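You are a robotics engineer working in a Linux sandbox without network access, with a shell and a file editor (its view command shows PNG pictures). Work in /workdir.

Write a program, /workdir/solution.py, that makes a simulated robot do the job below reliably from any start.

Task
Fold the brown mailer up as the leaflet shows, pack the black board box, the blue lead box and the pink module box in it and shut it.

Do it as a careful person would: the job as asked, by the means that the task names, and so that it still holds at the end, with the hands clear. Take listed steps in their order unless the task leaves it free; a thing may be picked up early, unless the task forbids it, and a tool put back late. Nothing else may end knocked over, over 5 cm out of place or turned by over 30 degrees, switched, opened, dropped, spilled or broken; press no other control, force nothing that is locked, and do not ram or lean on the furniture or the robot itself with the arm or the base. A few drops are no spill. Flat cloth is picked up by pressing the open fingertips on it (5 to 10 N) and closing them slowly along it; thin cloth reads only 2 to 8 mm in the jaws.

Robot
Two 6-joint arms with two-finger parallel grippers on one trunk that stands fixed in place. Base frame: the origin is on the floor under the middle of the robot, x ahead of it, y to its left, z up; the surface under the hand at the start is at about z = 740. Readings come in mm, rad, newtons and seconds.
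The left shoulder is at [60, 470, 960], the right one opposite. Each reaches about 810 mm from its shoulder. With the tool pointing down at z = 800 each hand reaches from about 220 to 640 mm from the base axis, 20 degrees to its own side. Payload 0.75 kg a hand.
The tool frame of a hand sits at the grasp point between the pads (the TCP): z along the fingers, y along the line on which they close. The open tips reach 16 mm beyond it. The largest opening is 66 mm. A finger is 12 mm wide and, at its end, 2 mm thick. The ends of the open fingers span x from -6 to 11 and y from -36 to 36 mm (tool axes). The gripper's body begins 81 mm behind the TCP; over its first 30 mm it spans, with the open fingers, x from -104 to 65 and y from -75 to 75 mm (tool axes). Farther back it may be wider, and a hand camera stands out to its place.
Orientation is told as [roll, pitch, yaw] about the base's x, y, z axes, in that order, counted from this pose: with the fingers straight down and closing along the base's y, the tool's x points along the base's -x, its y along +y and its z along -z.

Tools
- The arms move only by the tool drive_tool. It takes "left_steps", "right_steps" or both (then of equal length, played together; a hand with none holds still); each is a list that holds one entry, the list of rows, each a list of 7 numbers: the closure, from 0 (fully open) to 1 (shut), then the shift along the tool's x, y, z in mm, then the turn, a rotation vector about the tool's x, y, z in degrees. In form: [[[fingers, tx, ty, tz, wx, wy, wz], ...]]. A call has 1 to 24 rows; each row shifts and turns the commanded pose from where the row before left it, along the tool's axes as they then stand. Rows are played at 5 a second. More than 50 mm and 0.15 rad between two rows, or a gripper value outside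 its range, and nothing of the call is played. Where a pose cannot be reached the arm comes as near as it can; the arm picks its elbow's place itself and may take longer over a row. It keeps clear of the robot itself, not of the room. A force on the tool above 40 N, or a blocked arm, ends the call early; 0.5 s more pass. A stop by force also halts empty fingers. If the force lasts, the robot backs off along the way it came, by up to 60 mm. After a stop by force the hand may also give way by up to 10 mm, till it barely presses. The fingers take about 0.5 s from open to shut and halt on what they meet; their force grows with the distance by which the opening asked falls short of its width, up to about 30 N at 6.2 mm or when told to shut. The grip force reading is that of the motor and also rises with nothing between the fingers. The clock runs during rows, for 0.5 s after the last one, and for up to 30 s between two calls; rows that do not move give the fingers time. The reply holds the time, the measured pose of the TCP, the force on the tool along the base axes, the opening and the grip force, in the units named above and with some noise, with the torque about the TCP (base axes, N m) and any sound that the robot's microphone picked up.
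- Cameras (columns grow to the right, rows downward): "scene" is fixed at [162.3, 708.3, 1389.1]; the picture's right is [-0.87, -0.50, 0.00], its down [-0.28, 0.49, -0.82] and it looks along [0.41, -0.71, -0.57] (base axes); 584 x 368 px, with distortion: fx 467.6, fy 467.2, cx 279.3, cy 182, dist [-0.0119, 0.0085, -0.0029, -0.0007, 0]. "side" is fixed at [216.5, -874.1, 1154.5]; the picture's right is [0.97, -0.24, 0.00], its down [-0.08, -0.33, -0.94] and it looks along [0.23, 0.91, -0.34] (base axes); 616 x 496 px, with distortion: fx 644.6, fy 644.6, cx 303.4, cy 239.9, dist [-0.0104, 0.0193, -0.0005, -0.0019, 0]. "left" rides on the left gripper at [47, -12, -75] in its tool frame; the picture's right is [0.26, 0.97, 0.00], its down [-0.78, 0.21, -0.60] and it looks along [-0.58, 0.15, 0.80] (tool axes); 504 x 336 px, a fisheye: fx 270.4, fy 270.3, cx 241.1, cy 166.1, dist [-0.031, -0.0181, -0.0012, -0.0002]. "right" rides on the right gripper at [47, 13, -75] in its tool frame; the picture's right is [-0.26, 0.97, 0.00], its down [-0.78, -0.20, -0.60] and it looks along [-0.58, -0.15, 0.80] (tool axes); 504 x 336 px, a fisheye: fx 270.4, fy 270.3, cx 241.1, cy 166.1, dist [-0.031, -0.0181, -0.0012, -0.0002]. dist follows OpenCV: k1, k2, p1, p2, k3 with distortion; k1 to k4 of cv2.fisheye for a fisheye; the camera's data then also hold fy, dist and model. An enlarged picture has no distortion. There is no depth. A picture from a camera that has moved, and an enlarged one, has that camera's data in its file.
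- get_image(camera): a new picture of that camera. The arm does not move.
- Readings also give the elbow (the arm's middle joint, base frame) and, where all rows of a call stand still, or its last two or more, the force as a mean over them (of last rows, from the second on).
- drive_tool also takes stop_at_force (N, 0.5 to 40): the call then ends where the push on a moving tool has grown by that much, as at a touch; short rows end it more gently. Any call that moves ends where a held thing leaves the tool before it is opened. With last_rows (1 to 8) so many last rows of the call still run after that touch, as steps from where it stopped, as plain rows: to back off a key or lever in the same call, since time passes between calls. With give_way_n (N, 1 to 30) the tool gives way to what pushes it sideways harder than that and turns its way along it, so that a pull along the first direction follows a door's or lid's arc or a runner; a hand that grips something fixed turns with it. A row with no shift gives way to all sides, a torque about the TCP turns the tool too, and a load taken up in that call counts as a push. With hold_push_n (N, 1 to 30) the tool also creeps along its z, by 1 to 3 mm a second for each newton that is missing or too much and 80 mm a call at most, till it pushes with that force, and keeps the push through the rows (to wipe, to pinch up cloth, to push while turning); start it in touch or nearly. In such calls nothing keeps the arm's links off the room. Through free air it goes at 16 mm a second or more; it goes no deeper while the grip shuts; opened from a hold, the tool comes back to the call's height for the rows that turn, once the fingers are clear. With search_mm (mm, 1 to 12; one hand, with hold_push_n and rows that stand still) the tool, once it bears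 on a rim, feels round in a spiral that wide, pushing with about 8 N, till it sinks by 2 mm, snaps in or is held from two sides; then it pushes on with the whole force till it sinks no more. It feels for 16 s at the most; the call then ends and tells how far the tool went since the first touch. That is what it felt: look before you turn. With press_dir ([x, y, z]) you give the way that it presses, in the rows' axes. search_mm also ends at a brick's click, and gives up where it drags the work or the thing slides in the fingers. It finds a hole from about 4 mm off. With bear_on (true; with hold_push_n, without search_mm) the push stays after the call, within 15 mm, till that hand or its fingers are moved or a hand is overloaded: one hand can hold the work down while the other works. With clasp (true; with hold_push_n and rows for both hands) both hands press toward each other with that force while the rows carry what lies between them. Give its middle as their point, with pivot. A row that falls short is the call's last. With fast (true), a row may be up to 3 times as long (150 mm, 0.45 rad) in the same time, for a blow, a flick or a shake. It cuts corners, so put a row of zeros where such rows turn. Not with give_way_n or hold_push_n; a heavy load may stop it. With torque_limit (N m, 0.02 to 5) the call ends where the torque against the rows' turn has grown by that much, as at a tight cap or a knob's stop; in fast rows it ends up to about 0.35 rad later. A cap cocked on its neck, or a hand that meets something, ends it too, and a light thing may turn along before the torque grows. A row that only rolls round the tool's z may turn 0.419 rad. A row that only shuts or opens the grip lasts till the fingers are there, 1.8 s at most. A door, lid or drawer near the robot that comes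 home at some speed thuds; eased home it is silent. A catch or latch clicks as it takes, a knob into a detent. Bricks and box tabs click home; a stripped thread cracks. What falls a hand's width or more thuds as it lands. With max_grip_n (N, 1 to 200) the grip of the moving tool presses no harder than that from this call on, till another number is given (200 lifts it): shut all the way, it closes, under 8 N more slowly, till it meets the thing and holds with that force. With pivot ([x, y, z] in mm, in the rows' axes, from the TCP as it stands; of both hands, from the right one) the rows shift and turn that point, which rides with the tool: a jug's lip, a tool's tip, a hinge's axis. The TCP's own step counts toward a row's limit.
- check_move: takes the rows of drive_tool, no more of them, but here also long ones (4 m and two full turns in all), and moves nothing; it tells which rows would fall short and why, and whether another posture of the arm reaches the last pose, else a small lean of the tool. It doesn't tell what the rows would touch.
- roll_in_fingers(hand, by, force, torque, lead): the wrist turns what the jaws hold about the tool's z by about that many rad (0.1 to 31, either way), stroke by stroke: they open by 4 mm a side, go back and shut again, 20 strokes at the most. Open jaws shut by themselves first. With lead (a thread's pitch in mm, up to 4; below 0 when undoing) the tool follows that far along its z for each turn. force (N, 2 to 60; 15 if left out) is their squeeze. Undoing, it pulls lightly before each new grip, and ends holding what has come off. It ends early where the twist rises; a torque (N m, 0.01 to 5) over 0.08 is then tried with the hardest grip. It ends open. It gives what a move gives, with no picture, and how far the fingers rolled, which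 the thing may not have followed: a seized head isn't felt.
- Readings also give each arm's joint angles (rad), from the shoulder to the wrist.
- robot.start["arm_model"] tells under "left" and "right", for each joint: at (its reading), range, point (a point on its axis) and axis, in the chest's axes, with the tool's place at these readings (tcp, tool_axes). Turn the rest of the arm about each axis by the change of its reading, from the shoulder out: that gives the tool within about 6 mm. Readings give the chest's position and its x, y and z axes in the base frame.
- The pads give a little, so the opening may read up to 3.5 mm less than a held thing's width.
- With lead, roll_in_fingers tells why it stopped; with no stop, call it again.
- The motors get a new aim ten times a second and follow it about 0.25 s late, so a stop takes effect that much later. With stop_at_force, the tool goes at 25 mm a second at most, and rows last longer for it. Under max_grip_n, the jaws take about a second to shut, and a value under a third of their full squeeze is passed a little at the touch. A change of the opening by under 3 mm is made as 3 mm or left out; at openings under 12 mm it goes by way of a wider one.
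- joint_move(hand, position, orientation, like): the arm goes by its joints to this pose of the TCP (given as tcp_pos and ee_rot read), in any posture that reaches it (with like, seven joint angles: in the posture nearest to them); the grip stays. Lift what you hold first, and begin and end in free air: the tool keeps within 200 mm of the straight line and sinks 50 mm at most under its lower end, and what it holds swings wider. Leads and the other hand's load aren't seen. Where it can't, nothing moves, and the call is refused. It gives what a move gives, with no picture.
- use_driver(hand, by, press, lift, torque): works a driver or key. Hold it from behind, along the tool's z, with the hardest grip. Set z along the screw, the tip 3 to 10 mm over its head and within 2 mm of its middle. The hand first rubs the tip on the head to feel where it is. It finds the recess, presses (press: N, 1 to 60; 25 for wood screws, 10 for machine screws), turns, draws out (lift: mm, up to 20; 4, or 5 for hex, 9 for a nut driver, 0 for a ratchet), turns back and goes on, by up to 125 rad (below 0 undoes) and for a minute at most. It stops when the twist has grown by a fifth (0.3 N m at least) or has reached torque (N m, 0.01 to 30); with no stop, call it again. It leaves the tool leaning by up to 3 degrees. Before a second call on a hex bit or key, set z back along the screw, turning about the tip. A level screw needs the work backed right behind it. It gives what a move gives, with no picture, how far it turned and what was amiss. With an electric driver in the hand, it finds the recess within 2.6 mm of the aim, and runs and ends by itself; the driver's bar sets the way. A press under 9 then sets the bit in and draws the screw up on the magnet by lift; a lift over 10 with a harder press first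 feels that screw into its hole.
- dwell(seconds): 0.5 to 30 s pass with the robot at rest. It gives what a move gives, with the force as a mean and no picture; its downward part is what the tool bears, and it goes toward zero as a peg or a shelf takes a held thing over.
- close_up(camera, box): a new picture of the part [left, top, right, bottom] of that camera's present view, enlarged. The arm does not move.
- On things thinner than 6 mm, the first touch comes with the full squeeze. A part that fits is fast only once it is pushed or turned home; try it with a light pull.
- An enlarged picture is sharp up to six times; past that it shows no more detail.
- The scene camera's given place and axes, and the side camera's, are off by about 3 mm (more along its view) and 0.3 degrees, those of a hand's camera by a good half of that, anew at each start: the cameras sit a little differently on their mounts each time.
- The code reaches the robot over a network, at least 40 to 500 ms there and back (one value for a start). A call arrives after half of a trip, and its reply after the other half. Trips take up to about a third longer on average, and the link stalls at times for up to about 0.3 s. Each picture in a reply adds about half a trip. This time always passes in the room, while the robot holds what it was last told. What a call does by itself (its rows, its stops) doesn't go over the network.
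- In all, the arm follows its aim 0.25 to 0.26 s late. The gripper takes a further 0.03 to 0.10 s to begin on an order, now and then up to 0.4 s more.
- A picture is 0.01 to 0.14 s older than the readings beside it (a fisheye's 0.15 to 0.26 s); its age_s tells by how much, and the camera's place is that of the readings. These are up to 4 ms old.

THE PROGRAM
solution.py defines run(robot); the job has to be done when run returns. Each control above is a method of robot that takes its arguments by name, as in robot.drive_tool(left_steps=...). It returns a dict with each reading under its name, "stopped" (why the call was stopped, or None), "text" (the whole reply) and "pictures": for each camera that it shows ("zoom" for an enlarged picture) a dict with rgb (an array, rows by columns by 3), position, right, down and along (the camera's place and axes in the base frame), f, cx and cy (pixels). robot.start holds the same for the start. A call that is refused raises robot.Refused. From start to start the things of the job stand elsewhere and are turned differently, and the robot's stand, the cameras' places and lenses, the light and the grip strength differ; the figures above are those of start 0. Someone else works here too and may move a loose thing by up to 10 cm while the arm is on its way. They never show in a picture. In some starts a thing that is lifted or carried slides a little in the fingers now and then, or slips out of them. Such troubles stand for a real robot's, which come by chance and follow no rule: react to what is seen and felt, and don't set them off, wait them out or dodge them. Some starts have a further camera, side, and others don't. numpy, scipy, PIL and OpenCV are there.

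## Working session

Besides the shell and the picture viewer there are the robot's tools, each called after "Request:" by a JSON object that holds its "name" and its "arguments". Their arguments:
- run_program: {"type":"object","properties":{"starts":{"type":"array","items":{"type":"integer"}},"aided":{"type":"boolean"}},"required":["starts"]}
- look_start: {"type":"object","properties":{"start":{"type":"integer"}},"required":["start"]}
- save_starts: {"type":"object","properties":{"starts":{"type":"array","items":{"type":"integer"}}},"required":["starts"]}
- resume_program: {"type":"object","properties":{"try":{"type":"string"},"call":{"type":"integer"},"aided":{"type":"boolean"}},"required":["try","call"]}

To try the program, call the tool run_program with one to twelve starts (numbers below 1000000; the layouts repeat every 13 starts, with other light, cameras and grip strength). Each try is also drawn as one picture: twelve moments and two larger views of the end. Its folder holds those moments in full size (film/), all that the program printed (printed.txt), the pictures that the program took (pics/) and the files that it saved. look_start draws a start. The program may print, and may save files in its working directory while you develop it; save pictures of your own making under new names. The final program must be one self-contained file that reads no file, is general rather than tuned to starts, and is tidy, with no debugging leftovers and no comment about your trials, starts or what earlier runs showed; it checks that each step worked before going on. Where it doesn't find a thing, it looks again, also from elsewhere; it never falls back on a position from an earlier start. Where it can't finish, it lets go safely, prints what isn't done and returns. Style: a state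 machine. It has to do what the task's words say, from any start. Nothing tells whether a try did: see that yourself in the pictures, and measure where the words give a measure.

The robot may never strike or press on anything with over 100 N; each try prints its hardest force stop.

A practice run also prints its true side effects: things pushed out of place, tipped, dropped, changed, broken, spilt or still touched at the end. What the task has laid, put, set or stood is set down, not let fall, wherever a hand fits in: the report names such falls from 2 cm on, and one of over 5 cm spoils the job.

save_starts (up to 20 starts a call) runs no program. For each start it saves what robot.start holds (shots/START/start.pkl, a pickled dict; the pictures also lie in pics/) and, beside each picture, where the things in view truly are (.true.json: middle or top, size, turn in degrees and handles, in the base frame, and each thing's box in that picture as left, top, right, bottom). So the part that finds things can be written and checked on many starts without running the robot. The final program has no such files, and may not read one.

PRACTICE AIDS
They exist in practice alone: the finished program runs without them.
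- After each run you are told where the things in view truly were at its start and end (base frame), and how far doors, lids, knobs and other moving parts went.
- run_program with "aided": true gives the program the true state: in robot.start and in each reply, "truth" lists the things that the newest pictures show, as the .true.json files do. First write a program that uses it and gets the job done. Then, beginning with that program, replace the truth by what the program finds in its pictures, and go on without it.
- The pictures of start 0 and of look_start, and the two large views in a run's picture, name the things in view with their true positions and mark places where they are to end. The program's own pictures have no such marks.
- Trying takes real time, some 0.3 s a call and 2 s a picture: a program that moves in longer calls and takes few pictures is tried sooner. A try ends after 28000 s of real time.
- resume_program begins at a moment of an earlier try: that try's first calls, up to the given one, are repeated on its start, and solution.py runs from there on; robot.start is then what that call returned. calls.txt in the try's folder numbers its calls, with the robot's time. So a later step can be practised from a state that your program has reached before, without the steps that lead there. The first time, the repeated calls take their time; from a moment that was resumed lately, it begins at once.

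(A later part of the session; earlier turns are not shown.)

View /workdir/tmp/m.png

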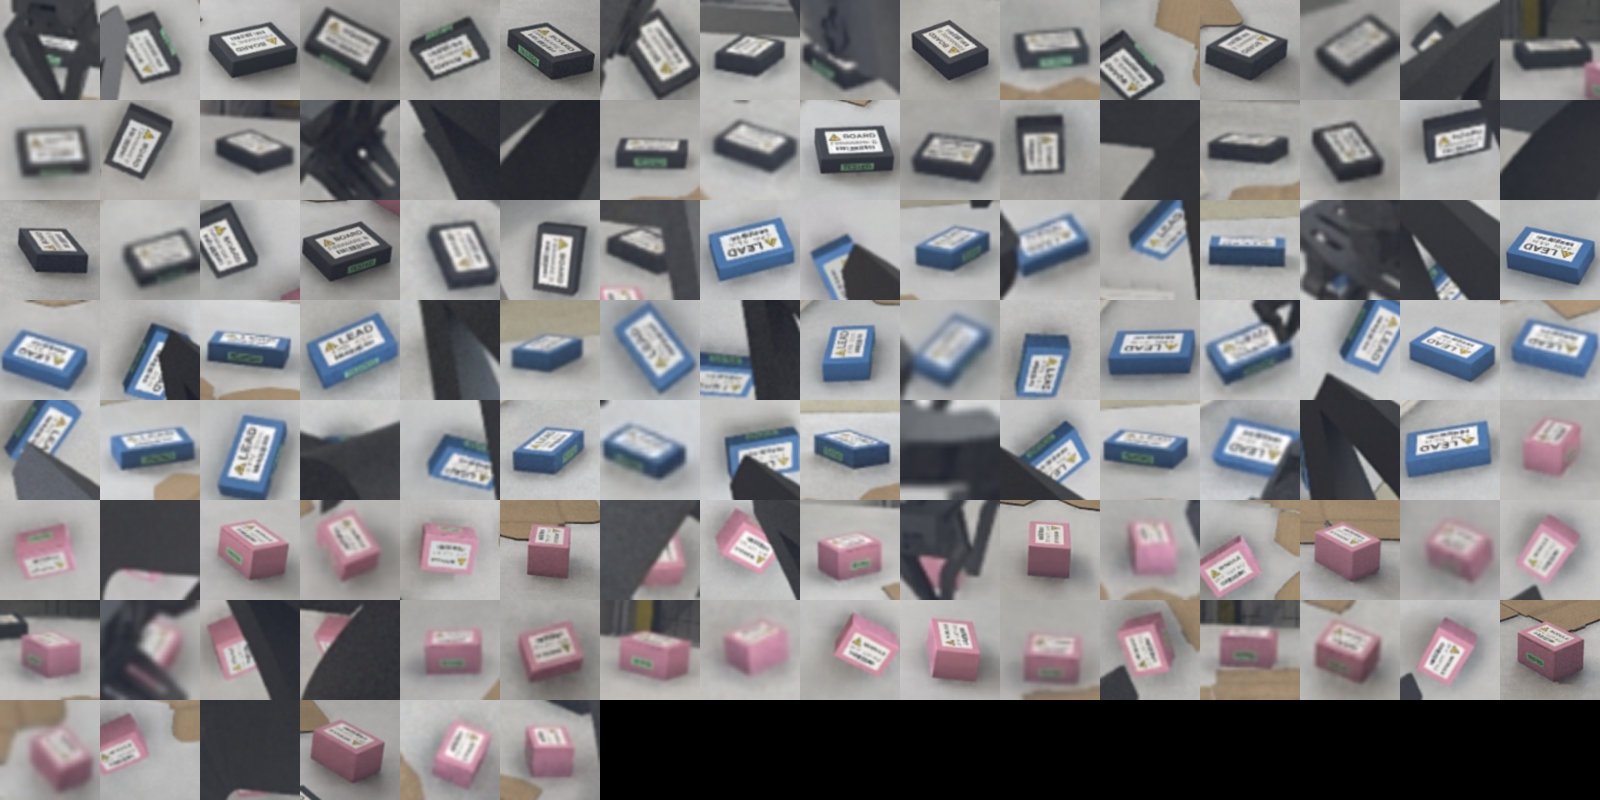

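```bash
cd /workdir; wc -l parts/*.py dev/*.py tmp/e.py; cat parts/10_geometry.py parts/20_vision.py
```

```text
  249 parts/10_geometry.py
  212 parts/20_vision.py
  220 parts/30_motion.py
  181 parts/40_job.py
  237 parts/50_walls.py
  144 parts/60_pack.py
   87 dev/base0.py
   64 dev/blank.py
   27 dev/clr.py
   60 dev/dry.py
   96 dev/harness.py
   32 dev/kin.py
  128 dev/lib1.py
    4 dev/matplotlib_free.py
   10 dev/mk.py
   14 dev/mont.py
   49 dev/opt.py
   42 dev/sweep.py
   14 dev/vl.py
   44 tmp/e.py
 1914 total
import re

import cv2
import numpy as np
from scipy.optimize import least_squares
from scipy.spatial.transform import Rotation

HANDS = ("left", "right")
SIGN = {"left": 1, "right": -1}
OTHER = {"left": "right", "right": "left"}
TABLE = 740.0
UP = np.array([0.0, 0.0, 1.0])
DOWNWARD = np.diag([-1.0, 1.0, -1.0])


# ---------------------------------------------------------------- geometry

def unit(v):
    v = np.asarray(v, float)
    return v / (np.linalg.norm(v, axis=-1, keepdims=True) + 1e-12)


def sind(a):
    return np.sin(np.radians(a))


def cosd(a):
    return np.cos(np.radians(a))


def wrap(a, period=360.0):
    return (a + period / 2) % period - period / 2


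def from_rotvec(v):
    t = np.linalg.norm(v)
    if t < 1e-12:
        return np.eye(3)
    x, y, z = np.asarray(v) / t
    k = np.array([[0, -z, y], [z, 0, -x], [-y, x, 0]])
    return np.eye(3) + np.sin(t) * k + (1 - np.cos(t)) * k @ k


def to_rotvec(m):
    return Rotation.from_matrix(m).as_rotvec()


def turn(axis, degrees):
    return from_rotvec(unit(axis) * np.radians(degrees))


def attitude(hand, yaw=0.0, lean=0.0, pitch=0.0, roll=0.0):
    """Tool axes, told for the left hand and mirrored for the right. From pointing down, roll
    spins the tool, pitch swings the fingers ahead, lean swings them inward, and yaw turns all
    that about the vertical."""
    s = SIGN[hand]
    return (turn(UP, s * yaw) @ turn([-s, 0, 0], lean) @ turn([0, -1, 0], pitch)
            @ turn(UP, s * roll) @ DOWNWARD)


class Kinematics:
    """The six turning joints of one arm, from robot.start["arm_model"]."""

    JOINTS = [0, 1, 3, 4, 5, 6]

    def __init__(self, start, hand):
        model = start["arm_model"][hand]
        chest = np.array([0.0, 0.0, round(start["chest position"][2])])
        self.home = np.array(model["at"])[self.JOINTS]
        self.limits = np.array(model["range"])[self.JOINTS]
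        self.points = np.array(model["point"])[self.JOINTS] + chest
        self.axes = unit(np.array(model["axis"])[self.JOINTS])
        self.tcp = np.array(model["tcp"]) + chest
        self.tool = Rotation.from_matrix(np.array(model["tool_axes"]).T).as_matrix()

    def chain(self, q):
        """TCP, tool axes, and each joint's point and axis."""
        rot, shift, points, axes = np.eye(3), np.zeros(3), [], []
        for point, axis, angle in zip(self.points, self.axes, q - self.home):
            points.append(rot @ point + shift)
            axes.append(rot @ axis)
            step = from_rotvec(axis * angle)
            shift = shift + rot @ (point - step @ point)
            rot = rot @ step
        return rot @ self.tcp + shift, rot @ self.tool, np.array(points), np.array(axes)

    def forward(self, q):
        return self.chain(q)[:2]

    def inverse(self, p, rot, q):
        """The joint angles nearest to q for a pose, and the miss in mm."""
        q = np.array(q, float)
        for _ in range(40):
            here, axes_now, points, axes = self.chain(q)
            miss = np.r_[p - here, 200 * to_rotvec(rot @ axes_now.T)]
            if np.abs(miss).max() < 0.02:
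                break
            jac = np.vstack([np.cross(axes, here - points).T, 200 * axes.T])
            step = np.linalg.solve(jac.T @ jac + 4 * np.eye(6), jac.T @ miss)
            step *= min(1.0, 0.4 / (np.abs(step).max() + 1e-12))
            q = np.clip(q + step, self.limits[:, 0] + 0.03, self.limits[:, 1] - 0.03)
        return q, float(np.linalg.norm(miss))


# ---------------------------------------------------------------- the mailer
# Its frame lies on the table under the middle of the floor panel: u toward the
# lid, v to the left, z up. Panels are given as they lie in the flat blank.

CARD = 3.0
WALL_U, WALL_V, WALL_H = 56.5, 103.2, 58.0
EAR_V, RIM_V, INNER_V, EDGE_V = 100.0, 161.4, 168.0, 225.0
LID_U, TUCK_U, WING_V = 114.5, 224.5, 91.5


def mirrored(half):
    return half + [(u, -v) for u, v in half[::-1] if v]


def make_panels():
    """name: (parent, a point of the crease, its axis, outline)."""
    panels = {
        "floor": (None, None, None, mirrored([(-WALL_U, WALL_V), (WALL_U, WALL_V)])),
        "front": ("floor", (-WALL_U, 0), (0, 1), mirrored(
            [(-104, 0), (-107, 7.4), (-114.5, 10.5), (-114.5, 100.5), (-WALL_U, 100.5)])),
        "back": ("floor", (WALL_U, 0), (0, -1), mirrored([(WALL_U, 100.5), (LID_U, 100.5)])),
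        "lid": ("back", (LID_U, 0), (0, -1), mirrored([(LID_U, 93), (225.5, 93)])),
        "tuck": ("lid", (TUCK_U, 0), (0, -1), mirrored(
            [(TUCK_U, 88.5), (255, 88.5), (263, 87), (270.5, 82), (275.5, 75), (277, 66)])),
    }
    ear = [(59.5, EAR_V), (59.5, 149), (64, 153), (97, 153), (111, 128), (112.5, EAR_V)]
    wing = [(116, WING_V), (116, 95), (122, 108), (132, 120), (146, 132), (162, 141),
            (201, 141), (218.5, WING_V)]
    for side, s in SIGN.items():
        for name, parent, crease, outline in (
                ("front ear", "front", EAR_V, [(-u, v) for u, v in ear]),
                ("back ear", "back", EAR_V, ear),
                ("wing", "lid", WING_V, wing),
                ("outer", "floor", WALL_V,
                 [(-57.5, WALL_V), (-57.5, RIM_V + 1), (57.5, RIM_V + 1), (57.5, WALL_V)]),
                ("rim", side + " outer", RIM_V,
                 [(-54, RIM_V), (-54, INNER_V), (54, INNER_V), (54, RIM_V)]),
                ("inner", side + " rim", INNER_V,
                 [(-54, INNER_V), (-51.5, EDGE_V), (-40, EDGE_V), (-38, 228), (-21, 228),
                  (-19, EDGE_V), (19, EDGE_V), (21, 228), (38, 228), (40, EDGE_V),
                  (51.5, EDGE_V), (54, INNER_V)])):
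            panels[f"{side} {name}"] = (
                parent, (0, s * crease), (s, 0), [(u, s * v) for u, v in outline])
    return panels


PANELS = make_panels()
CREASES = [name for name in PANELS if name != "floor"]


def sided(hand, name):
    """The full name of a panel, on that hand's side where there are two."""
    return name if name in PANELS else f"{hand} {name}"


def border_samples(outline, step=5.0):
    """Points along an outline and the outward normals there."""
    poly = np.array(outline, float)
    nxt = np.roll(poly, -1, 0)
    sense = np.sign((poly[:, 0] * nxt[:, 1] - poly[:, 1] * nxt[:, 0]).sum())
    points, normals = [], []
    for a, b in zip(poly, nxt):
        length = np.linalg.norm(b - a)
        if length < 8:
            continue
        t = (b - a) / length
        n = max(1, int((length - 3) // step))
        for d in (np.arange(n) + 0.5) / n * (length - 3) + 1.5:
            points.append([*(a + t * d), CARD / 2])
            normals.append([sense * t[1], -sense * t[0], 0])
    return np.array(points), np.array(normals)


def dense_outline(outline, step=12.0):
    poly = np.array(outline, float)
    pieces = [np.linspace(a, b, int(np.linalg.norm(b - a) // step) + 1, endpoint=False)
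              for a, b in zip(poly, np.roll(poly, -1, 0))]
    flat = np.vstack(pieces)
    return np.c_[flat, np.full(len(flat), CARD / 2)]


BORDERS = {name: border_samples(panel[3]) for name, panel in PANELS.items()}
OUTLINES = {name: dense_outline(panel[3]) for name, panel in PANELS.items()}


class Mailer:
    """Where the mailer lies and how far each crease is folded, in mm and degrees."""

    def __init__(self, x, y, heading, angles=None, z=TABLE):
        self.x, self.y, self.z, self.heading = x, y, z, heading
        self.angles = dict(angles or dict.fromkeys(CREASES, 0.0))

    @property
    def origin(self):
        return np.array([self.x, self.y, self.z])

    @property
    def axes(self):
        return turn(UP, self.heading)

    def to_base(self, p):
        return self.origin + np.asarray(p, float) @ self.axes.T

    def to_local(self, p):
        return (np.asarray(p, float) - self.origin) @ self.axes

    def changed(self, keys=(), steps=()):
        """A copy with steps added to its place or to its creases."""
        other = Mailer(self.x, self.y, self.heading, self.angles, self.z)
        for key, step in zip(keys, steps):
            if key in other.angles:
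                other.angles[key] += step
            else:
                setattr(other, key, getattr(other, key) + step)
        return other

    def supposing(self, angles):
        other = self.changed()
        other.angles.update(angles)
        return other

    def frames(self):
        """For each panel the rotation and shift that take blank points to the base frame."""
        frames = {"floor": (self.axes, self.origin)}
        for name in CREASES:
            parent, point, axis, _ = PANELS[name]
            rot, shift = frames[parent]
            fold = turn([*axis, 0], self.angles[name])
            point = np.array([*point, CARD / 2])
            frames[name] = (rot @ fold, shift + rot @ (point - fold @ point))
        return frames


# ---------------------------------------------------------------- the boxes to pack

SIZES = {"black": (74.0, 50.0, 19.0), "blue": (80.0, 46.0, 21.0), "pink": (56.0, 42.0, 34.0)}


class Item:
    """A box that lies flat; heading is that of its long side."""

    def __init__(self, name, x, y, heading, size=None, floor=TABLE):
        self.name, self.heading, self.size = name, heading, size or SIZES[name]
        self.centre = np.array([x, y, floor + self.size[2] / 2])
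        self.grip_height = max(5.0, self.size[2] - 16)

# ---------------------------------------------------------------- pictures

def project(cam, points):
    """Pixels of base-frame points; points that the lens cannot see land far outside."""
    d = np.asarray(points, float) - cam["position"]
    x, y, z = d @ cam["right"], d @ cam["down"], d @ cam["along"]
    k = cam.get("dist")
    if cam.get("model") == "fisheye":
        r = np.hypot(x, y) + 1e-9
        t = np.minimum(np.arctan2(r, z), 1.5)
        scale = t * (1 + k[0] * t**2 + k[1] * t**4 + k[2] * t**6 + k[3] * t**8) / r
        scale = np.where(t > 1.2, scale * (1 + 10 * (t - 1.2)), scale)
        a, b = x * scale, y * scale
    else:
        z = np.maximum(z, 1.0)
        a, b = np.clip(x / z, -3, 3), np.clip(y / z, -3, 3)
        if k is not None:
            r2 = np.minimum(a * a + b * b, 1.5)
            radial = 1 + k[0] * r2 + k[1] * r2**2 + k[4] * r2**3
            a, b = (a * radial + 2 * k[2] * a * b + k[3] * (r2 + 2 * a * a),
                    b * radial + k[2] * (r2 + 2 * b * b) + 2 * k[3] * a * b)
    return np.stack([cam["cx"] + cam["f"] * a, cam["cy"] + cam.get("fy", cam["f"]) * b], -1)


def moved_camera(cam, rot, shift):
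    """The camera after the rigid motion p -> rot p + shift."""
    moved = {key: rot @ cam[key] for key in ("right", "down", "along")}
    return dict(cam, position=rot @ cam["position"] + shift, **moved)


def nudged_camera(cam, nudge):
    """The camera shifted (mm) and turned (degrees) in its own axes."""
    axes = np.column_stack([cam["right"], cam["down"], cam["along"]])
    rot = from_rotvec(axes @ np.radians(nudge[3:]))
    return moved_camera(cam, rot, cam["position"] + axes @ nudge[:3] - rot @ cam["position"])


def sample(image, pixels):
    pixels = pixels.astype(np.float32)
    return cv2.remap(image, pixels[..., 0], pixels[..., 1], cv2.INTER_LINEAR,
                     borderValue=(np.nan,) * 4)


def table_grid(step, xs=(150, 780), ys=(-600, 460), z=TABLE):
    x, y = np.meshgrid(np.arange(*xs, step), np.arange(*ys, step), indexing="ij")
    return np.stack([x, y, np.full(x.shape, z)], -1).astype(float)


def table_colour(cam):
    """The colour that the bare table top has in a picture, or None if it shows too little."""
    seen = sample(cam["rgb"].astype(np.float32),
                  project(cam, table_grid(10, (250, 620), (-480, 380)))).reshape(-1, 3)
    seen = seen[np.isfinite(seen).all(1)]
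    if len(seen) < 60:
        return None
    return np.median(seen[seen[:, 2] >= np.percentile(seen[:, 2], 80)], 0) + 1


def balanced(cam, white):
    return cv2.GaussianBlur(cam["rgb"].astype(np.float32), (0, 0), 0.6) / np.float32(white)


def brownness(colours):
    return (colours[..., 0] - colours[..., 2]) / (colours.sum(-1) + 0.06)


def is_card(colours):
    total = colours.sum(-1) + 0.06
    green = (2 * colours[..., 1] - colours[..., 0] - colours[..., 2]) / total
    return (brownness(colours) > 0.075) & (np.abs(green) < 0.075) & (total > 0.35)


def is_table(colours):
    return (np.abs(brownness(colours)) < 0.04) & (colours.mean(-1) > 0.55)


def find_blank(views):
    """Match the flat blank's shape with a top view of the table; gives it and a score to 1."""
    step, half = 5.0, 62
    grid = table_grid(step)
    votes, count = np.zeros(grid.shape[:2]), np.zeros(grid.shape[:2])
    for cam in views:
        colours = sample(cam["colours"], project(cam, grid))
        card, table = is_card(colours), is_table(colours)
        votes += card * 1.0 - table
        count += card | table
    votes = cv2.copyMakeBorder((votes / np.maximum(count, 1)).astype(np.float32),
                               half, half, half, half, cv2.BORDER_CONSTANT, value=0)
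    best = (-1.0, None)
    for heading in range(-180, 180, 3):
        shape = np.zeros((2 * half + 1,) * 2, np.uint8)
        for outline in OUTLINES.values():
            cells = (outline @ turn(UP, heading).T)[:, 1::-1] / step + half
            cv2.fillPoly(shape, [np.round(cells * 8).astype(np.int32)], 1, shift=3)
        pattern = 2.0 * shape - cv2.dilate(shape, np.ones((11, 11), np.uint8))
        match = cv2.matchTemplate(votes, pattern.astype(np.float32), cv2.TM_CCORR)
        match /= np.abs(pattern).sum()
        i, j = np.unravel_index(match.argmax(), match.shape)
        if match[i, j] > best[0]:
            best = (float(match[i, j]), Mailer(grid[i, j, 0], grid[i, j, 1], float(heading)))
    return best[1], best[0]


def silhouette(cam, mailer, names=PANELS):
    mask = np.zeros(cam["rgb"].shape[:2], np.uint8)
    frames = mailer.frames()
    for name in names:
        rot, shift = frames[name]
        for face in (-CARD / 2, 0, CARD / 2):
            pixels = project(cam, (OUTLINES[name] + face * UP) @ rot.T + shift)
            cv2.fillPoly(mask, [np.round(pixels * 8).astype(np.int32)], 1, shift=3)
    return mask


class Contour:
    """Points of the mailer's outline in one picture, with the pixels where they are found."""

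    def __init__(self, cam, mailer, reach_mm):
        frames, mask = mailer.frames(), silhouette(cam, mailer).astype(np.float32)
        names, points, pixels, normals = [], [], [], []
        for name, (rot, shift) in frames.items():
            flat, outward = BORDERS[name]
            place = flat @ rot.T + shift
            here = project(cam, place)
            along = unit(project(cam, place + np.cross(UP, outward) @ rot.T) - here)
            normal = along[:, ::-1] * [1, -1]
            normal *= np.sign(((project(cam, place + outward @ rot.T) - here) * normal)
                              .sum(1))[:, None]
            face = np.sign(((project(cam, place + rot[:, 2]) - here) * normal).sum(1))
            flat = flat + CARD / 2 * face[:, None] * UP
            here = project(cam, flat @ rot.T + shift)
            beyond = here[:, None] + normal[:, None] * np.array([2.5, 5.0])[:, None]
            keep = sample(mask, beyond).sum(1) < 0.2
            names += [name] * int(keep.sum())
            points.append(flat[keep])
            pixels.append(here[keep])
            normals.append(normal[keep])
        self.names, self.points = np.array(names, str), np.vstack(points)
        self.found, self.normals = np.vstack(pixels), np.vstack(normals)
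        self.scale = np.ones(len(names))
        if names:
            self.search(cam, mailer, reach_mm)

    def search(self, cam, mailer, reach_mm):
        """Look along each normal for the step from card to something light and not brown."""
        self.scale = np.linalg.norm(self.places(mailer.frames()) - cam["position"], axis=1) / cam["f"]
        reach = np.clip(reach_mm / self.scale, 2.5, 45)
        gap = int(np.clip(2 * CARD / np.median(self.scale), 5, 16))
        offsets = np.arange(-np.ceil(reach.max()) - gap, np.ceil(reach.max()) + gap + 0.1, 0.5)
        colours = sample(cam["colours"],
                         self.found[:, None] + self.normals[:, None] * offsets[:, None])
        brown, light = brownness(colours), colours[..., 2]
        mid = np.arange(2 * gap, len(offsets) - 2 * gap)
        inside = np.minimum(brown[:, mid - 2 * gap], brown[:, mid - gap - 2])
        outside = np.maximum(brown[:, mid + 4], brown[:, mid + gap + 2])
        valid = ((inside - outside > 0.05) & (outside < 0.06) & (outside > -0.06)
                 & (np.minimum(light[:, mid + 4], light[:, mid + gap + 2]) > 0.4)
                 & (np.abs(offsets[mid]) <= reach[:, None]))
        rise = np.nan_to_num(light[:, mid + 1] - light[:, mid - 1])
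        score = np.where(valid, rise * (1 - 0.3 * np.abs(offsets[mid]) / reach[:, None]), 0)
        best = np.clip(score.argmax(1), 1, len(mid) - 2)
        rows = np.arange(len(best))
        a, b, c = (rise[rows, best + k] for k in (-1, 0, 1))
        fine = np.clip((c - a) / (2 * np.maximum(2 * b - a - c, 1e-6)), -1, 1)
        self.found = self.found + self.normals * (offsets[mid][best] + fine / 2)[:, None]
        keep = score[rows, best] > 0.03
        for field in ("names", "points", "found", "normals", "scale"):
            setattr(self, field, getattr(self, field)[keep])

    def places(self, frames):
        places = np.empty_like(self.points)
        for name in set(self.names):
            rot, shift = frames[name]
            chosen = self.names == name
            places[chosen] = self.points[chosen] @ rot.T + shift
        return places

    def misses(self, cam, frames):
        """How far the model's points lie from the found edges, in mm."""
        off = project(cam, self.places(frames)) - self.found
        return (off * self.normals).sum(1) * self.scale


def fit_contours(model, spreads, reaches, start=None):
    """Fit parameters x, of known spreads about zero, where model(x) gives (cameras, mailer).

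    Gives x, its standard errors and the number of outline points that agree with it."""
    spreads = np.asarray(spreads, float)
    x = np.zeros(len(spreads)) if start is None else np.array(start, float)
    prior = np.diag(spreads**-2)
    for reach in reaches:
        cams, mailer = model(x)
        contours = [Contour(cam, mailer, reach) for cam in cams]

        def misses(y):
            cams, mailer = model(y)
            frames = mailer.frames()
            return np.concatenate([c.misses(cam, frames) for c, cam in zip(contours, cams)])

        miss = misses(x)
        jac = np.stack([(misses(x + 0.05 * e) - miss) / 0.05 for e in np.eye(len(x))], 1)
        soft = max(0.7, reach / 4)
        move = np.zeros(len(x))
        for _ in range(8):
            weight = 0.25 / (soft**2 + (miss + jac @ move)**2)
            normal = jac.T @ (jac * weight[:, None]) + prior
            move = -np.linalg.solve(normal, jac.T @ (weight * miss) + prior @ x)
        x = x + move
    agree = int((np.abs(miss + jac @ move) < 1.5).sum())
    return x, np.sqrt(np.diag(np.linalg.inv(normal))), agree
```

```bash
cd /workdir; cat parts/30_motion.py parts/40_job.py
```

```text
# ---------------------------------------------------------------- arms

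TIP = 16.0      # from the TCP to the fingertips
WRIST = 216.0   # from the fingertips back to the wrist
REACH = 604.0   # from the shoulder to the wrist, at the most
JAW = 33.0      # from the TCP to one open finger


class Trouble(Exception):
    """A step did not go as meant."""


class Goal:
    """A waypoint of the fingertips, in the base frame. What is left out stays as it is.

    finger picks a point beside the middle, force is what the tips are to push with,
    pace is the mm per row and rows the least number of rows."""

    def __init__(self, point=None, axes=None, shift=(0, 0, 0), grip=None, force=None,
                 finger=0.0, pace=30.0, rows=1):
        self.point, self.axes, self.shift, self.finger = point, axes, shift, finger
        self.grip, self.force, self.pace, self.rows = grip, force, pace, rows


class Arm:
    """One soft arm: its joints as read, as aimed at, and the pose that is commanded."""

    STIFFNESS = np.array([43.0, 265.0, 227.0, 10.0, 37.0, 10.4])    # N m per rad
    DEAD_BAND = np.radians([0.1, 0.08, 0.1, 0.25, 0.2, 0.5])

    def __init__(self, start, hand):
        self.kin = Kinematics(start, hand)
        self.q = self.kin.home
        self.offsets, self.sense, self.grip = np.zeros(6), np.zeros(6), 0.0
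        self.let_be()

    def let_be(self):
        """Take the place where the arm stands as its aim and command."""
        self.aim, self.command = self.q, self.kin.forward(self.q)
        self.force, self.trim = np.zeros(3), np.zeros(6)

    def pose(self, q=None):
        """The true fingertip point and tool axes."""
        tcp, axes = self.kin.forward((self.q if q is None else q) + self.offsets)
        return tcp + TIP * axes[:, 2], axes

    def lag(self):
        return self.pose()[0] - self.pose(self.aim)[0]

    def solve(self, tip, axes, q):
        q, miss = self.kin.inverse(tip - TIP * axes[:, 2], axes, q + self.offsets)
        return q - self.offsets, miss

    def spare_reach(self, tip, axes):
        """By how many mm the wrist stays inside its reach at this pose."""
        wrist = tip - WRIST * axes[:, 2]
        return REACH - np.linalg.norm(wrist - self.kin.chain(self.q)[2][1])

    def plan(self, goals):
        """Joint angles, grip and force, row by row."""
        steps = [(self.aim, self.grip, self.force)]
        for goal in goals:
            steps += self.leg(goal, *steps[-1])
        return steps[1:]

    def leg(self, goal, q, grip, force):
        """The rows to one goal; the wrist spins the long way round if its stop is in the way."""
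        tip, axes = self.pose(q)
        start = tip + goal.finger * axes[:, 1]
        way = (start if goal.point is None else goal.point) + goal.shift - start
        change = np.eye(3) if goal.axes is None else axes.T @ goal.axes
        tilt = unit(np.cross(UP, change[:, 2])) * np.arccos(np.clip(change[2, 2], -1, 1))
        spin = to_rotvec(from_rotvec(-tilt) @ change)[2]
        gain = np.zeros(3) if goal.force is None else goal.force - force
        grip = grip if goal.grip is None else goal.grip
        for spin in (spin, spin - np.copysign(2 * np.pi, spin)):
            count = int(np.ceil(max(goal.rows, np.linalg.norm(way) / goal.pace,
                                    np.linalg.norm([*tilt, spin]) / 0.105)))
            steps, joints = [], q
            for part in np.arange(1, count + 1) / count:
                now = axes @ from_rotvec(tilt * part) @ from_rotvec(spin * part * UP)
                joints, miss = self.solve(start + way * part - goal.finger * now[:, 1], now, joints)
                steps.append((joints, grip, force + gain * part))
            if miss < 6:
                return steps
        raise Trouble(f"the place {np.round(start + way)} is out of reach")

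    def lead(self, q, force):
        """How far the joints must be commanded ahead to beat friction and to push."""
        tcp, axes, points, joints = self.kin.chain(q + self.offsets)
        torque = np.cross(joints, tcp + TIP * axes[:, 2] - points) @ force / 1000
        shoulder = np.interp(np.hypot(*(tcp - points[1])[:2]), [330, 600], [0.5, 1.3])
        friction = np.where(self.sense > 0, [0.3, 0.45, 0.35, 0.2, 0.15, 0.2],
                            [0.3, shoulder, 0.4, 0.2, 0.15, 0.2])
        return torque / self.STIFFNESS + np.radians(friction) * self.sense + self.trim

    def row(self, q, grip, force):
        self.sense = np.clip(self.sense + (q - self.aim) / np.radians(0.1), -1, 1)
        self.aim, self.grip, self.force = q, grip, force
        (tcp, axes), (new_tcp, new_axes) = self.command, self.kin.forward(q + self.lead(q, force))
        shift, swing = axes.T @ (new_tcp - tcp), to_rotvec(axes.T @ new_axes)
        scale = 1 / max(1, np.linalg.norm(shift) / 49.5, np.linalg.norm(swing) / 0.149)
        self.command = (tcp + axes @ shift * scale, axes @ from_rotvec(swing * scale))
        return [float(grip), *(shift * scale).tolist(), *np.degrees(swing * scale).tolist()]

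    def correct(self):
        """Lead on the joints that stick short of their aim."""
        miss = self.aim - self.q
        off = np.abs(miss) > self.DEAD_BAND
        onward = np.sign(miss) == np.sign(self.sense)
        self.trim = np.where(off, (self.trim + 0.8 * miss) * onward, self.trim)
        self.sense = np.where(off, np.sign(miss), self.sense)
        return [(self.aim, self.grip, self.force)]


class Body:
    """Both arms, moved along waypoints."""

    def __init__(self, robot):
        self.robot, self.reply, self.clicks = robot, robot.start, 0
        self.arms = {hand: Arm(robot.start, hand) for hand in HANDS}

    def move(self, ways, settle=False, **options):
        """ways gives a list of goals for each hand that is to move; they run together."""
        plans = {hand: self.arms[hand].plan(goals) for hand, goals in ways.items()}
        for hand in ways:
            self.arms[hand].trim = np.zeros(6)
        self.play(plans, **options)
        for _ in range(3 if settle else 0):
            lagging = [hand for hand in ways if np.linalg.norm(self.arms[hand].lag()) > 1.2]
            if lagging:
                self.play({hand: self.arms[hand].correct() for hand in lagging})

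    def play(self, plans, carrying=False, **options):
        """Send the rows. Card that slips from between the fingers ends a call; unless
        something is being carried, the rest of the rows follow."""
        first, length = 0, max(map(len, plans.values()))
        while first < length:
            indices = range(first, min(first + 24, length))
            steps = {hand + "_steps": [[self.arms[hand].row(*plan[min(i, len(plan) - 1)])
                                        for i in indices]] for hand, plan in plans.items()}
            self.reply = self.robot.drive_tool(**steps, **options)
            for hand, arm in self.arms.items():
                arm.q = np.array(self.reply[hand + "_joint angles"])[Kinematics.JOINTS]
            self.clicks += self.reply["text"].count("click")
            stopped = self.reply["stopped"]
            if not stopped and "out of reach" not in self.reply["text"]:
                first += 24
                continue
            for hand in HANDS if stopped else plans:
                arm = self.arms[hand]
                plans.setdefault(hand, [(arm.aim, arm.grip, arm.force)])
                arm.let_be()
            slip = re.search(r"row (\d+).*left the tool", stopped or "")
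            if carrying or not slip:
                raise Trouble(f"the arm was stopped: {stopped or 'out of reach'}")
            first = min(first + max(1, int(slip[1])), length - 1)

    def gap(self, hand):
        return self.reply[hand + "_finger_gap"]


# ---------------------------------------------------------------- cameras

class Eyes:
    """Takes pictures and knows how far each camera sits from its given place."""

    PLACE = ("x", "y", "heading")

    def __init__(self, robot, arms):
        self.robot, self.arms = robot, arms
        self.fixed = [name for name in ("scene", "side") if name in robot.start["pictures"]]
        self.nudges = {name: np.zeros(6) for name in [*HANDS, *self.fixed]}
        self.white = {}

    def shoot(self, name):
        view = dict(self.robot.get_image(camera=name)["pictures"][name], name=name)
        if name in HANDS:
            view["q"] = self.arms[name].q
        return view

    def learn_colours(self, views):
        for name in {view["name"] for view in views}:
            found = [table_colour(view) for view in views if view["name"] == name]
            found = [colour for colour in found if colour is not None]
            self.white[name] = np.median(found, 0) if found else np.full(3, 180.0)
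        for view in views:
            view["colours"] = balanced(view, self.white[view["name"]])

    def placed(self, view):
        """A picture with its camera's true place."""
        cam = nudged_camera(view, self.nudges[view["name"]])
        if view["name"] not in HANDS:
            return cam
        arm = self.arms[view["name"]]
        tcp, axes = arm.kin.forward(view["q"])
        true_tcp, true_axes = arm.kin.forward(view["q"] + arm.offsets)
        rot = true_axes @ axes.T
        return moved_camera(cam, rot, true_tcp - rot @ tcp)

    def look(self, *names):
        views = [self.shoot(name) for name in names]
        return [self.placed(dict(view, colours=balanced(view, self.white[view["name"]])))
                for view in views]

    def calibrate(self, views, mailer):
        """Fit the blank's place, the joints' offsets and the cameras' mounts to the pictures."""
        def model(x):
            blocks = x[3:].reshape(-1, 6)
            for hand, block in zip(HANDS, blocks):
                self.arms[hand].offsets = np.radians(block)
            self.nudges = dict(zip(self.nudges, blocks[2:]))
            return [self.placed(view) for view in views], mailer.changed(self.PLACE, x)

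        spreads = ([15, 15, 4] + [1.5, 0.5, 0.6, 3, 0.7, 3] * 2 + ([1.7] * 3 + [0.18] * 3) * 2
                   + [3, 3, 6, 0.3, 0.3, 0.3] * len(self.fixed))
        x, _, agree = fit_contours(model, spreads, [40, 40, 30, 20, 12, 6, 4, 3])
        return model(x)[1], agree


# ---------------------------------------------------------------- the job

HOLD = 19.0         # N asked of a hand that pins the mailer
LIGHT_HOLD = 14.0
SETTING_TIME = 15   # s for which a crease is kept overbent, so that it springs back less
MIDDLE_U = 4.0      # the middle of the room that the tuck flap leaves
GRIP_OFFSET = 6.0   # a box is held this far off its middle, to keep the hand from the lid
LIFT_STEPS = np.r_[6.5:20:0.75, 20:40:1.25]


class Job:
    def __init__(self, robot):
        self.body = Body(robot)
        self.arms, self.move = self.body.arms, self.body.move
        self.eyes = Eyes(robot, self.arms)
        self.mailer = None

    def at(self, hand, u, v, z, pose=None, push=None, finger=0.0, **more):
        """A goal in the mailer's frame, told for the left hand and mirrored for the right."""
        s, m = SIGN[hand], self.mailer
        if pose is not None:
            more["axes"] = m.axes @ attitude(hand, *pose)
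        if push is not None:
            more["force"] = m.axes @ (np.array(push, float) * [1, s, 1])
        return Goal(m.to_base([u, s * v, z]), finger=s * finger, **more)

    def on(self, hand, panel, point, angles, pose=None, push=None, ride=False, **more):
        """A goal at a point of a panel, told in the flat blank, for the creases at these angles.
        The push turns with the panel; the pose does so with ride."""
        s = SIGN[hand]
        folded = self.mailer.supposing({sided(hand, name): a for name, a in angles.items()})
        rot, shift = folded.frames()[sided(hand, panel)]
        goal = self.at(hand, 0, 0, 0, pose, **more)
        goal.point = rot @ (np.array(point, float) * [1, s, 1]) + shift
        if ride:
            goal.axes = rot @ attitude(hand, *pose)
        if push is not None:
            goal.force = rot @ (np.array(push, float) * [1, s, 1])
        return goal

    def place_of(self, hand, finger=0.0):
        """Where the fingertips are, in the terms of at()."""
        tip, axes = self.arms[hand].pose()
        return self.mailer.to_local(tip + SIGN[hand] * finger * axes[:, 1]) * [1, SIGN[hand], 1]

    def hold(self, hand, u, v, pose, back=0, down=HOLD):
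        """Pin the mailer to the table with the shut fingertips."""
        self.move({hand: [self.at(hand, u - back, v, 75, pose, grip=1.0),
                          self.at(hand, u - back, v, 20), self.at(hand, u, v, 16)]}, settle=True)
        self.move({hand: [self.at(hand, u, v, 4, pace=6),
                          Goal(force=-down * UP, rows=2)]})

    def let_go(self, *hands, height=70):
        self.move({hand: [Goal(force=np.zeros(3), rows=2), Goal(shift=8 * UP, pace=4),
                          Goal(shift=(height - 8) * UP)] for hand in hands})

    def reach_in(self, hand, u, v, pose, back=10, down=HOLD):
        """Pin the floor between the standing walls, with the hand's slim side to the lid."""
        self.move({hand: [self.at(hand, -60, 210, 130, (0, 15, 10, 190), grip=1.0),
                          self.at(hand, u - back - 10, v + 20, 125, pose)]})
        self.hold(hand, u, v, pose, back, down)

    def reach_out(self, hand):
        v = self.place_of(hand)[1]
        self.move({hand: [Goal(force=np.zeros(3), rows=2), Goal(shift=10 * UP, pace=5),
                          self.at(hand, -5, v, 30), self.at(hand, -20, v + 10, 125),
                          self.at(hand, -60, 210, 140), self.at(hand, -60, 210, 140, (0, 10, 0, 60))]})

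    def wait(self, seconds):
        for left in range(seconds, 0, -30):
            self.body.robot.dwell(seconds=min(left, 30))

    def brace(self, hand, push, rows=4, down=HOLD):
        """The goal for the holding hand that answers this push of the working hand."""
        force = self.mailer.axes @ (np.array(push, float) * [1, SIGN[hand], 1])
        return {OTHER[hand]: [Goal(force=-down * UP - force, rows=rows)]}

    def meet_edge(self, hand, u, v, push):
        """Push the outer finger along the table against the edge of a flat flap, firmly enough
        to lift that edge by friction. Gives the height at which the fingertip reads there."""
        def at(v, z, **more):
            return self.at(hand, u, v, z, finger=JAW, **more)

        self.move({hand: [at(v + 10, 70, pose=(0, 8), grip=0.0), at(v + 10, 13)]}, settle=True)
        self.move({hand: [at(v + 10, -3, pace=5, push=(0, 0, -2)), Goal(rows=2)]})
        level = self.place_of(hand, JAW)[2]
        self.move({hand: [at(v, level - 1, push=(0, -push, -2.5), rows=7), Goal(rows=3)],
                   **self.brace(hand, (0, -0.85 * push, 0), rows=8)})
        say(self,hand,f'met {level:.1f}',JAW)
        self.move({hand: [at(v, level + rise, push=(0, -push, 0), rows=6) for rise in (1, 3, 5)]})
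        return level

    # ------------------------------------------------------------ looking

    def viewpoint(self, hand, tip, target):
        """A goal from which the hand's camera sees the target just beyond the fingertips."""
        way = target - tip - 91 * UP
        yaw = SIGN[hand] * np.degrees(np.arctan2(way[1], way[0])) - 13
        pitch = np.degrees(np.arctan2(np.hypot(*way[:2]) + 47, -way[2])) - 40
        return Goal(tip, attitude(hand, yaw, 0, pitch), grip=1.0, force=np.zeros(3))

    def look_at_mailer(self, hands=HANDS, side=0, height=30, place=(-75, 175, 165)):
        """Pictures from these hands and from the fixed cameras, aimed at a part of the mailer."""
        target = self.mailer.to_base([20, side, height])
        x, y = np.clip([self.mailer.x, self.mailer.y], [330, -70], [420, 30])
        tips = {hand: np.array([x, y, TABLE]) + np.multiply(place, [1, SIGN[hand], 1]) for hand in hands}
        self.move({hand: [self.viewpoint(hand, tip, target), Goal(rows=2)]
                   for hand, tip in tips.items()})
        return self.eyes.look(*hands, *self.eyes.fixed)

    def inspect(self, creases=(), hands=HANDS, **aim):
        """Measure where the mailer lies and how far these creases are folded."""
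        self.mailer = track(self.look_at_mailer(hands, **aim), self.mailer, creases)

    def survey(self):
        """Find the blank, and learn from it where the hands and cameras truly are."""
        views = [self.eyes.shoot(name) for name in self.eyes.nudges]
        self.eyes.learn_colours(views)
        blank, score = find_blank(views)
        x, y = np.clip([blank.x, blank.y], [330, -70], [380, 30])
        views = []
        for dx, dy, z, *pose in ((-30, 150, 160, 30, 30, -15), (0, 140, 120, 0, 20, 0),
                                 (-40, 150, 170, -25, 0, -8), (20, 150, 110, -55, 0, 15),
                                 (50, 190, 140, -85, 0, 0), (-50, 175, 165, -72, 0, 5)):
            self.move({hand: [Goal(np.array([x + dx, y + s * dy, TABLE + z]),
                                   attitude(hand, *pose), grip=1.0), Goal(rows=2)]
                       for hand, s in SIGN.items()})
            views += [self.eyes.shoot(hand) for hand in HANDS]
        views += [self.eyes.shoot(name) for name in self.eyes.fixed]
        self.eyes.learn_colours(views)
        blank, score = find_blank(views)
        self.mailer, agree = self.eyes.calibrate(views, blank)
        note(self, 'survey', score, agree, [np.degrees(a.offsets) for a in self.arms.values()], views=views)

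    # ------------------------------------------------------------ sliding

    def press_points(self, start, end):
        """Two flat places of the mailer, far apart, that the hands reach all along a slide."""
        spots = [(0, s * v) for v in (195, 145) for s in (1, -1)]
        if max(start.angles.values()) < 10:
            spots += [(u, s * v) for u, v in ((-80, 70), (85, 70), (170, 60), (240, 45))
                      for s in (1, -1)]

        def fits(hand, spot):
            tips = [mailer.to_base([*spot, CARD]) for mailer in (start, end)]
            return all(tip[0] > 250 and self.arms[hand].spare_reach(
                tip + 70 * UP, attitude(hand, 0, 20)) > 5 for tip in tips)

        def width(pair):
            return min((m.axes[:2, :2] @ np.subtract(*pair))[1] for m in (start, end))

        pairs = [(a, b) for a in spots if fits("left", a) for b in spots if fits("right", b)]
        if not pairs or max(map(width, pairs)) < 130:
            raise Trouble("the mailer lies out of reach")
        return dict(zip(HANDS, max(pairs, key=width)))

    def slide(self, x, y, heading):
        """Draw the mailer toward a place with a fingertip of each hand, by 40 degrees at most."""
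        start = self.mailer
        way = np.array([x - start.x, y - start.y, wrap(heading - start.heading)])
        way[2] = np.clip(way[2], -40, 40)
        stages = [start.changed(Eyes.PLACE, part * way) for part in np.linspace(0, 1, 7)]
        spots = self.press_points(start, stages[-1])

        def over(hand, mailer, z, **more):
            return Goal(mailer.to_base([*spots[hand], z]), attitude(hand, 0, 20), **more)

        def drawing(hand):
            goals = [over(hand, mailer, 4, pace=10) for mailer in stages]
            for before, goal in zip(goals, goals[1:]):
                goal.force = unit(goal.point - before.point) - 5 * UP
            return goals[1:]

        self.move({hand: [over(hand, start, 70, grip=1.0), over(hand, start, 14)]
                   for hand in HANDS}, settle=True)
        self.move({hand: [over(hand, start, 4, pace=5), Goal(force=-5 * UP, rows=2), *drawing(hand)]
                   for hand in HANDS})
        self.mailer = stages[-1]
        self.let_go(*HANDS)
```

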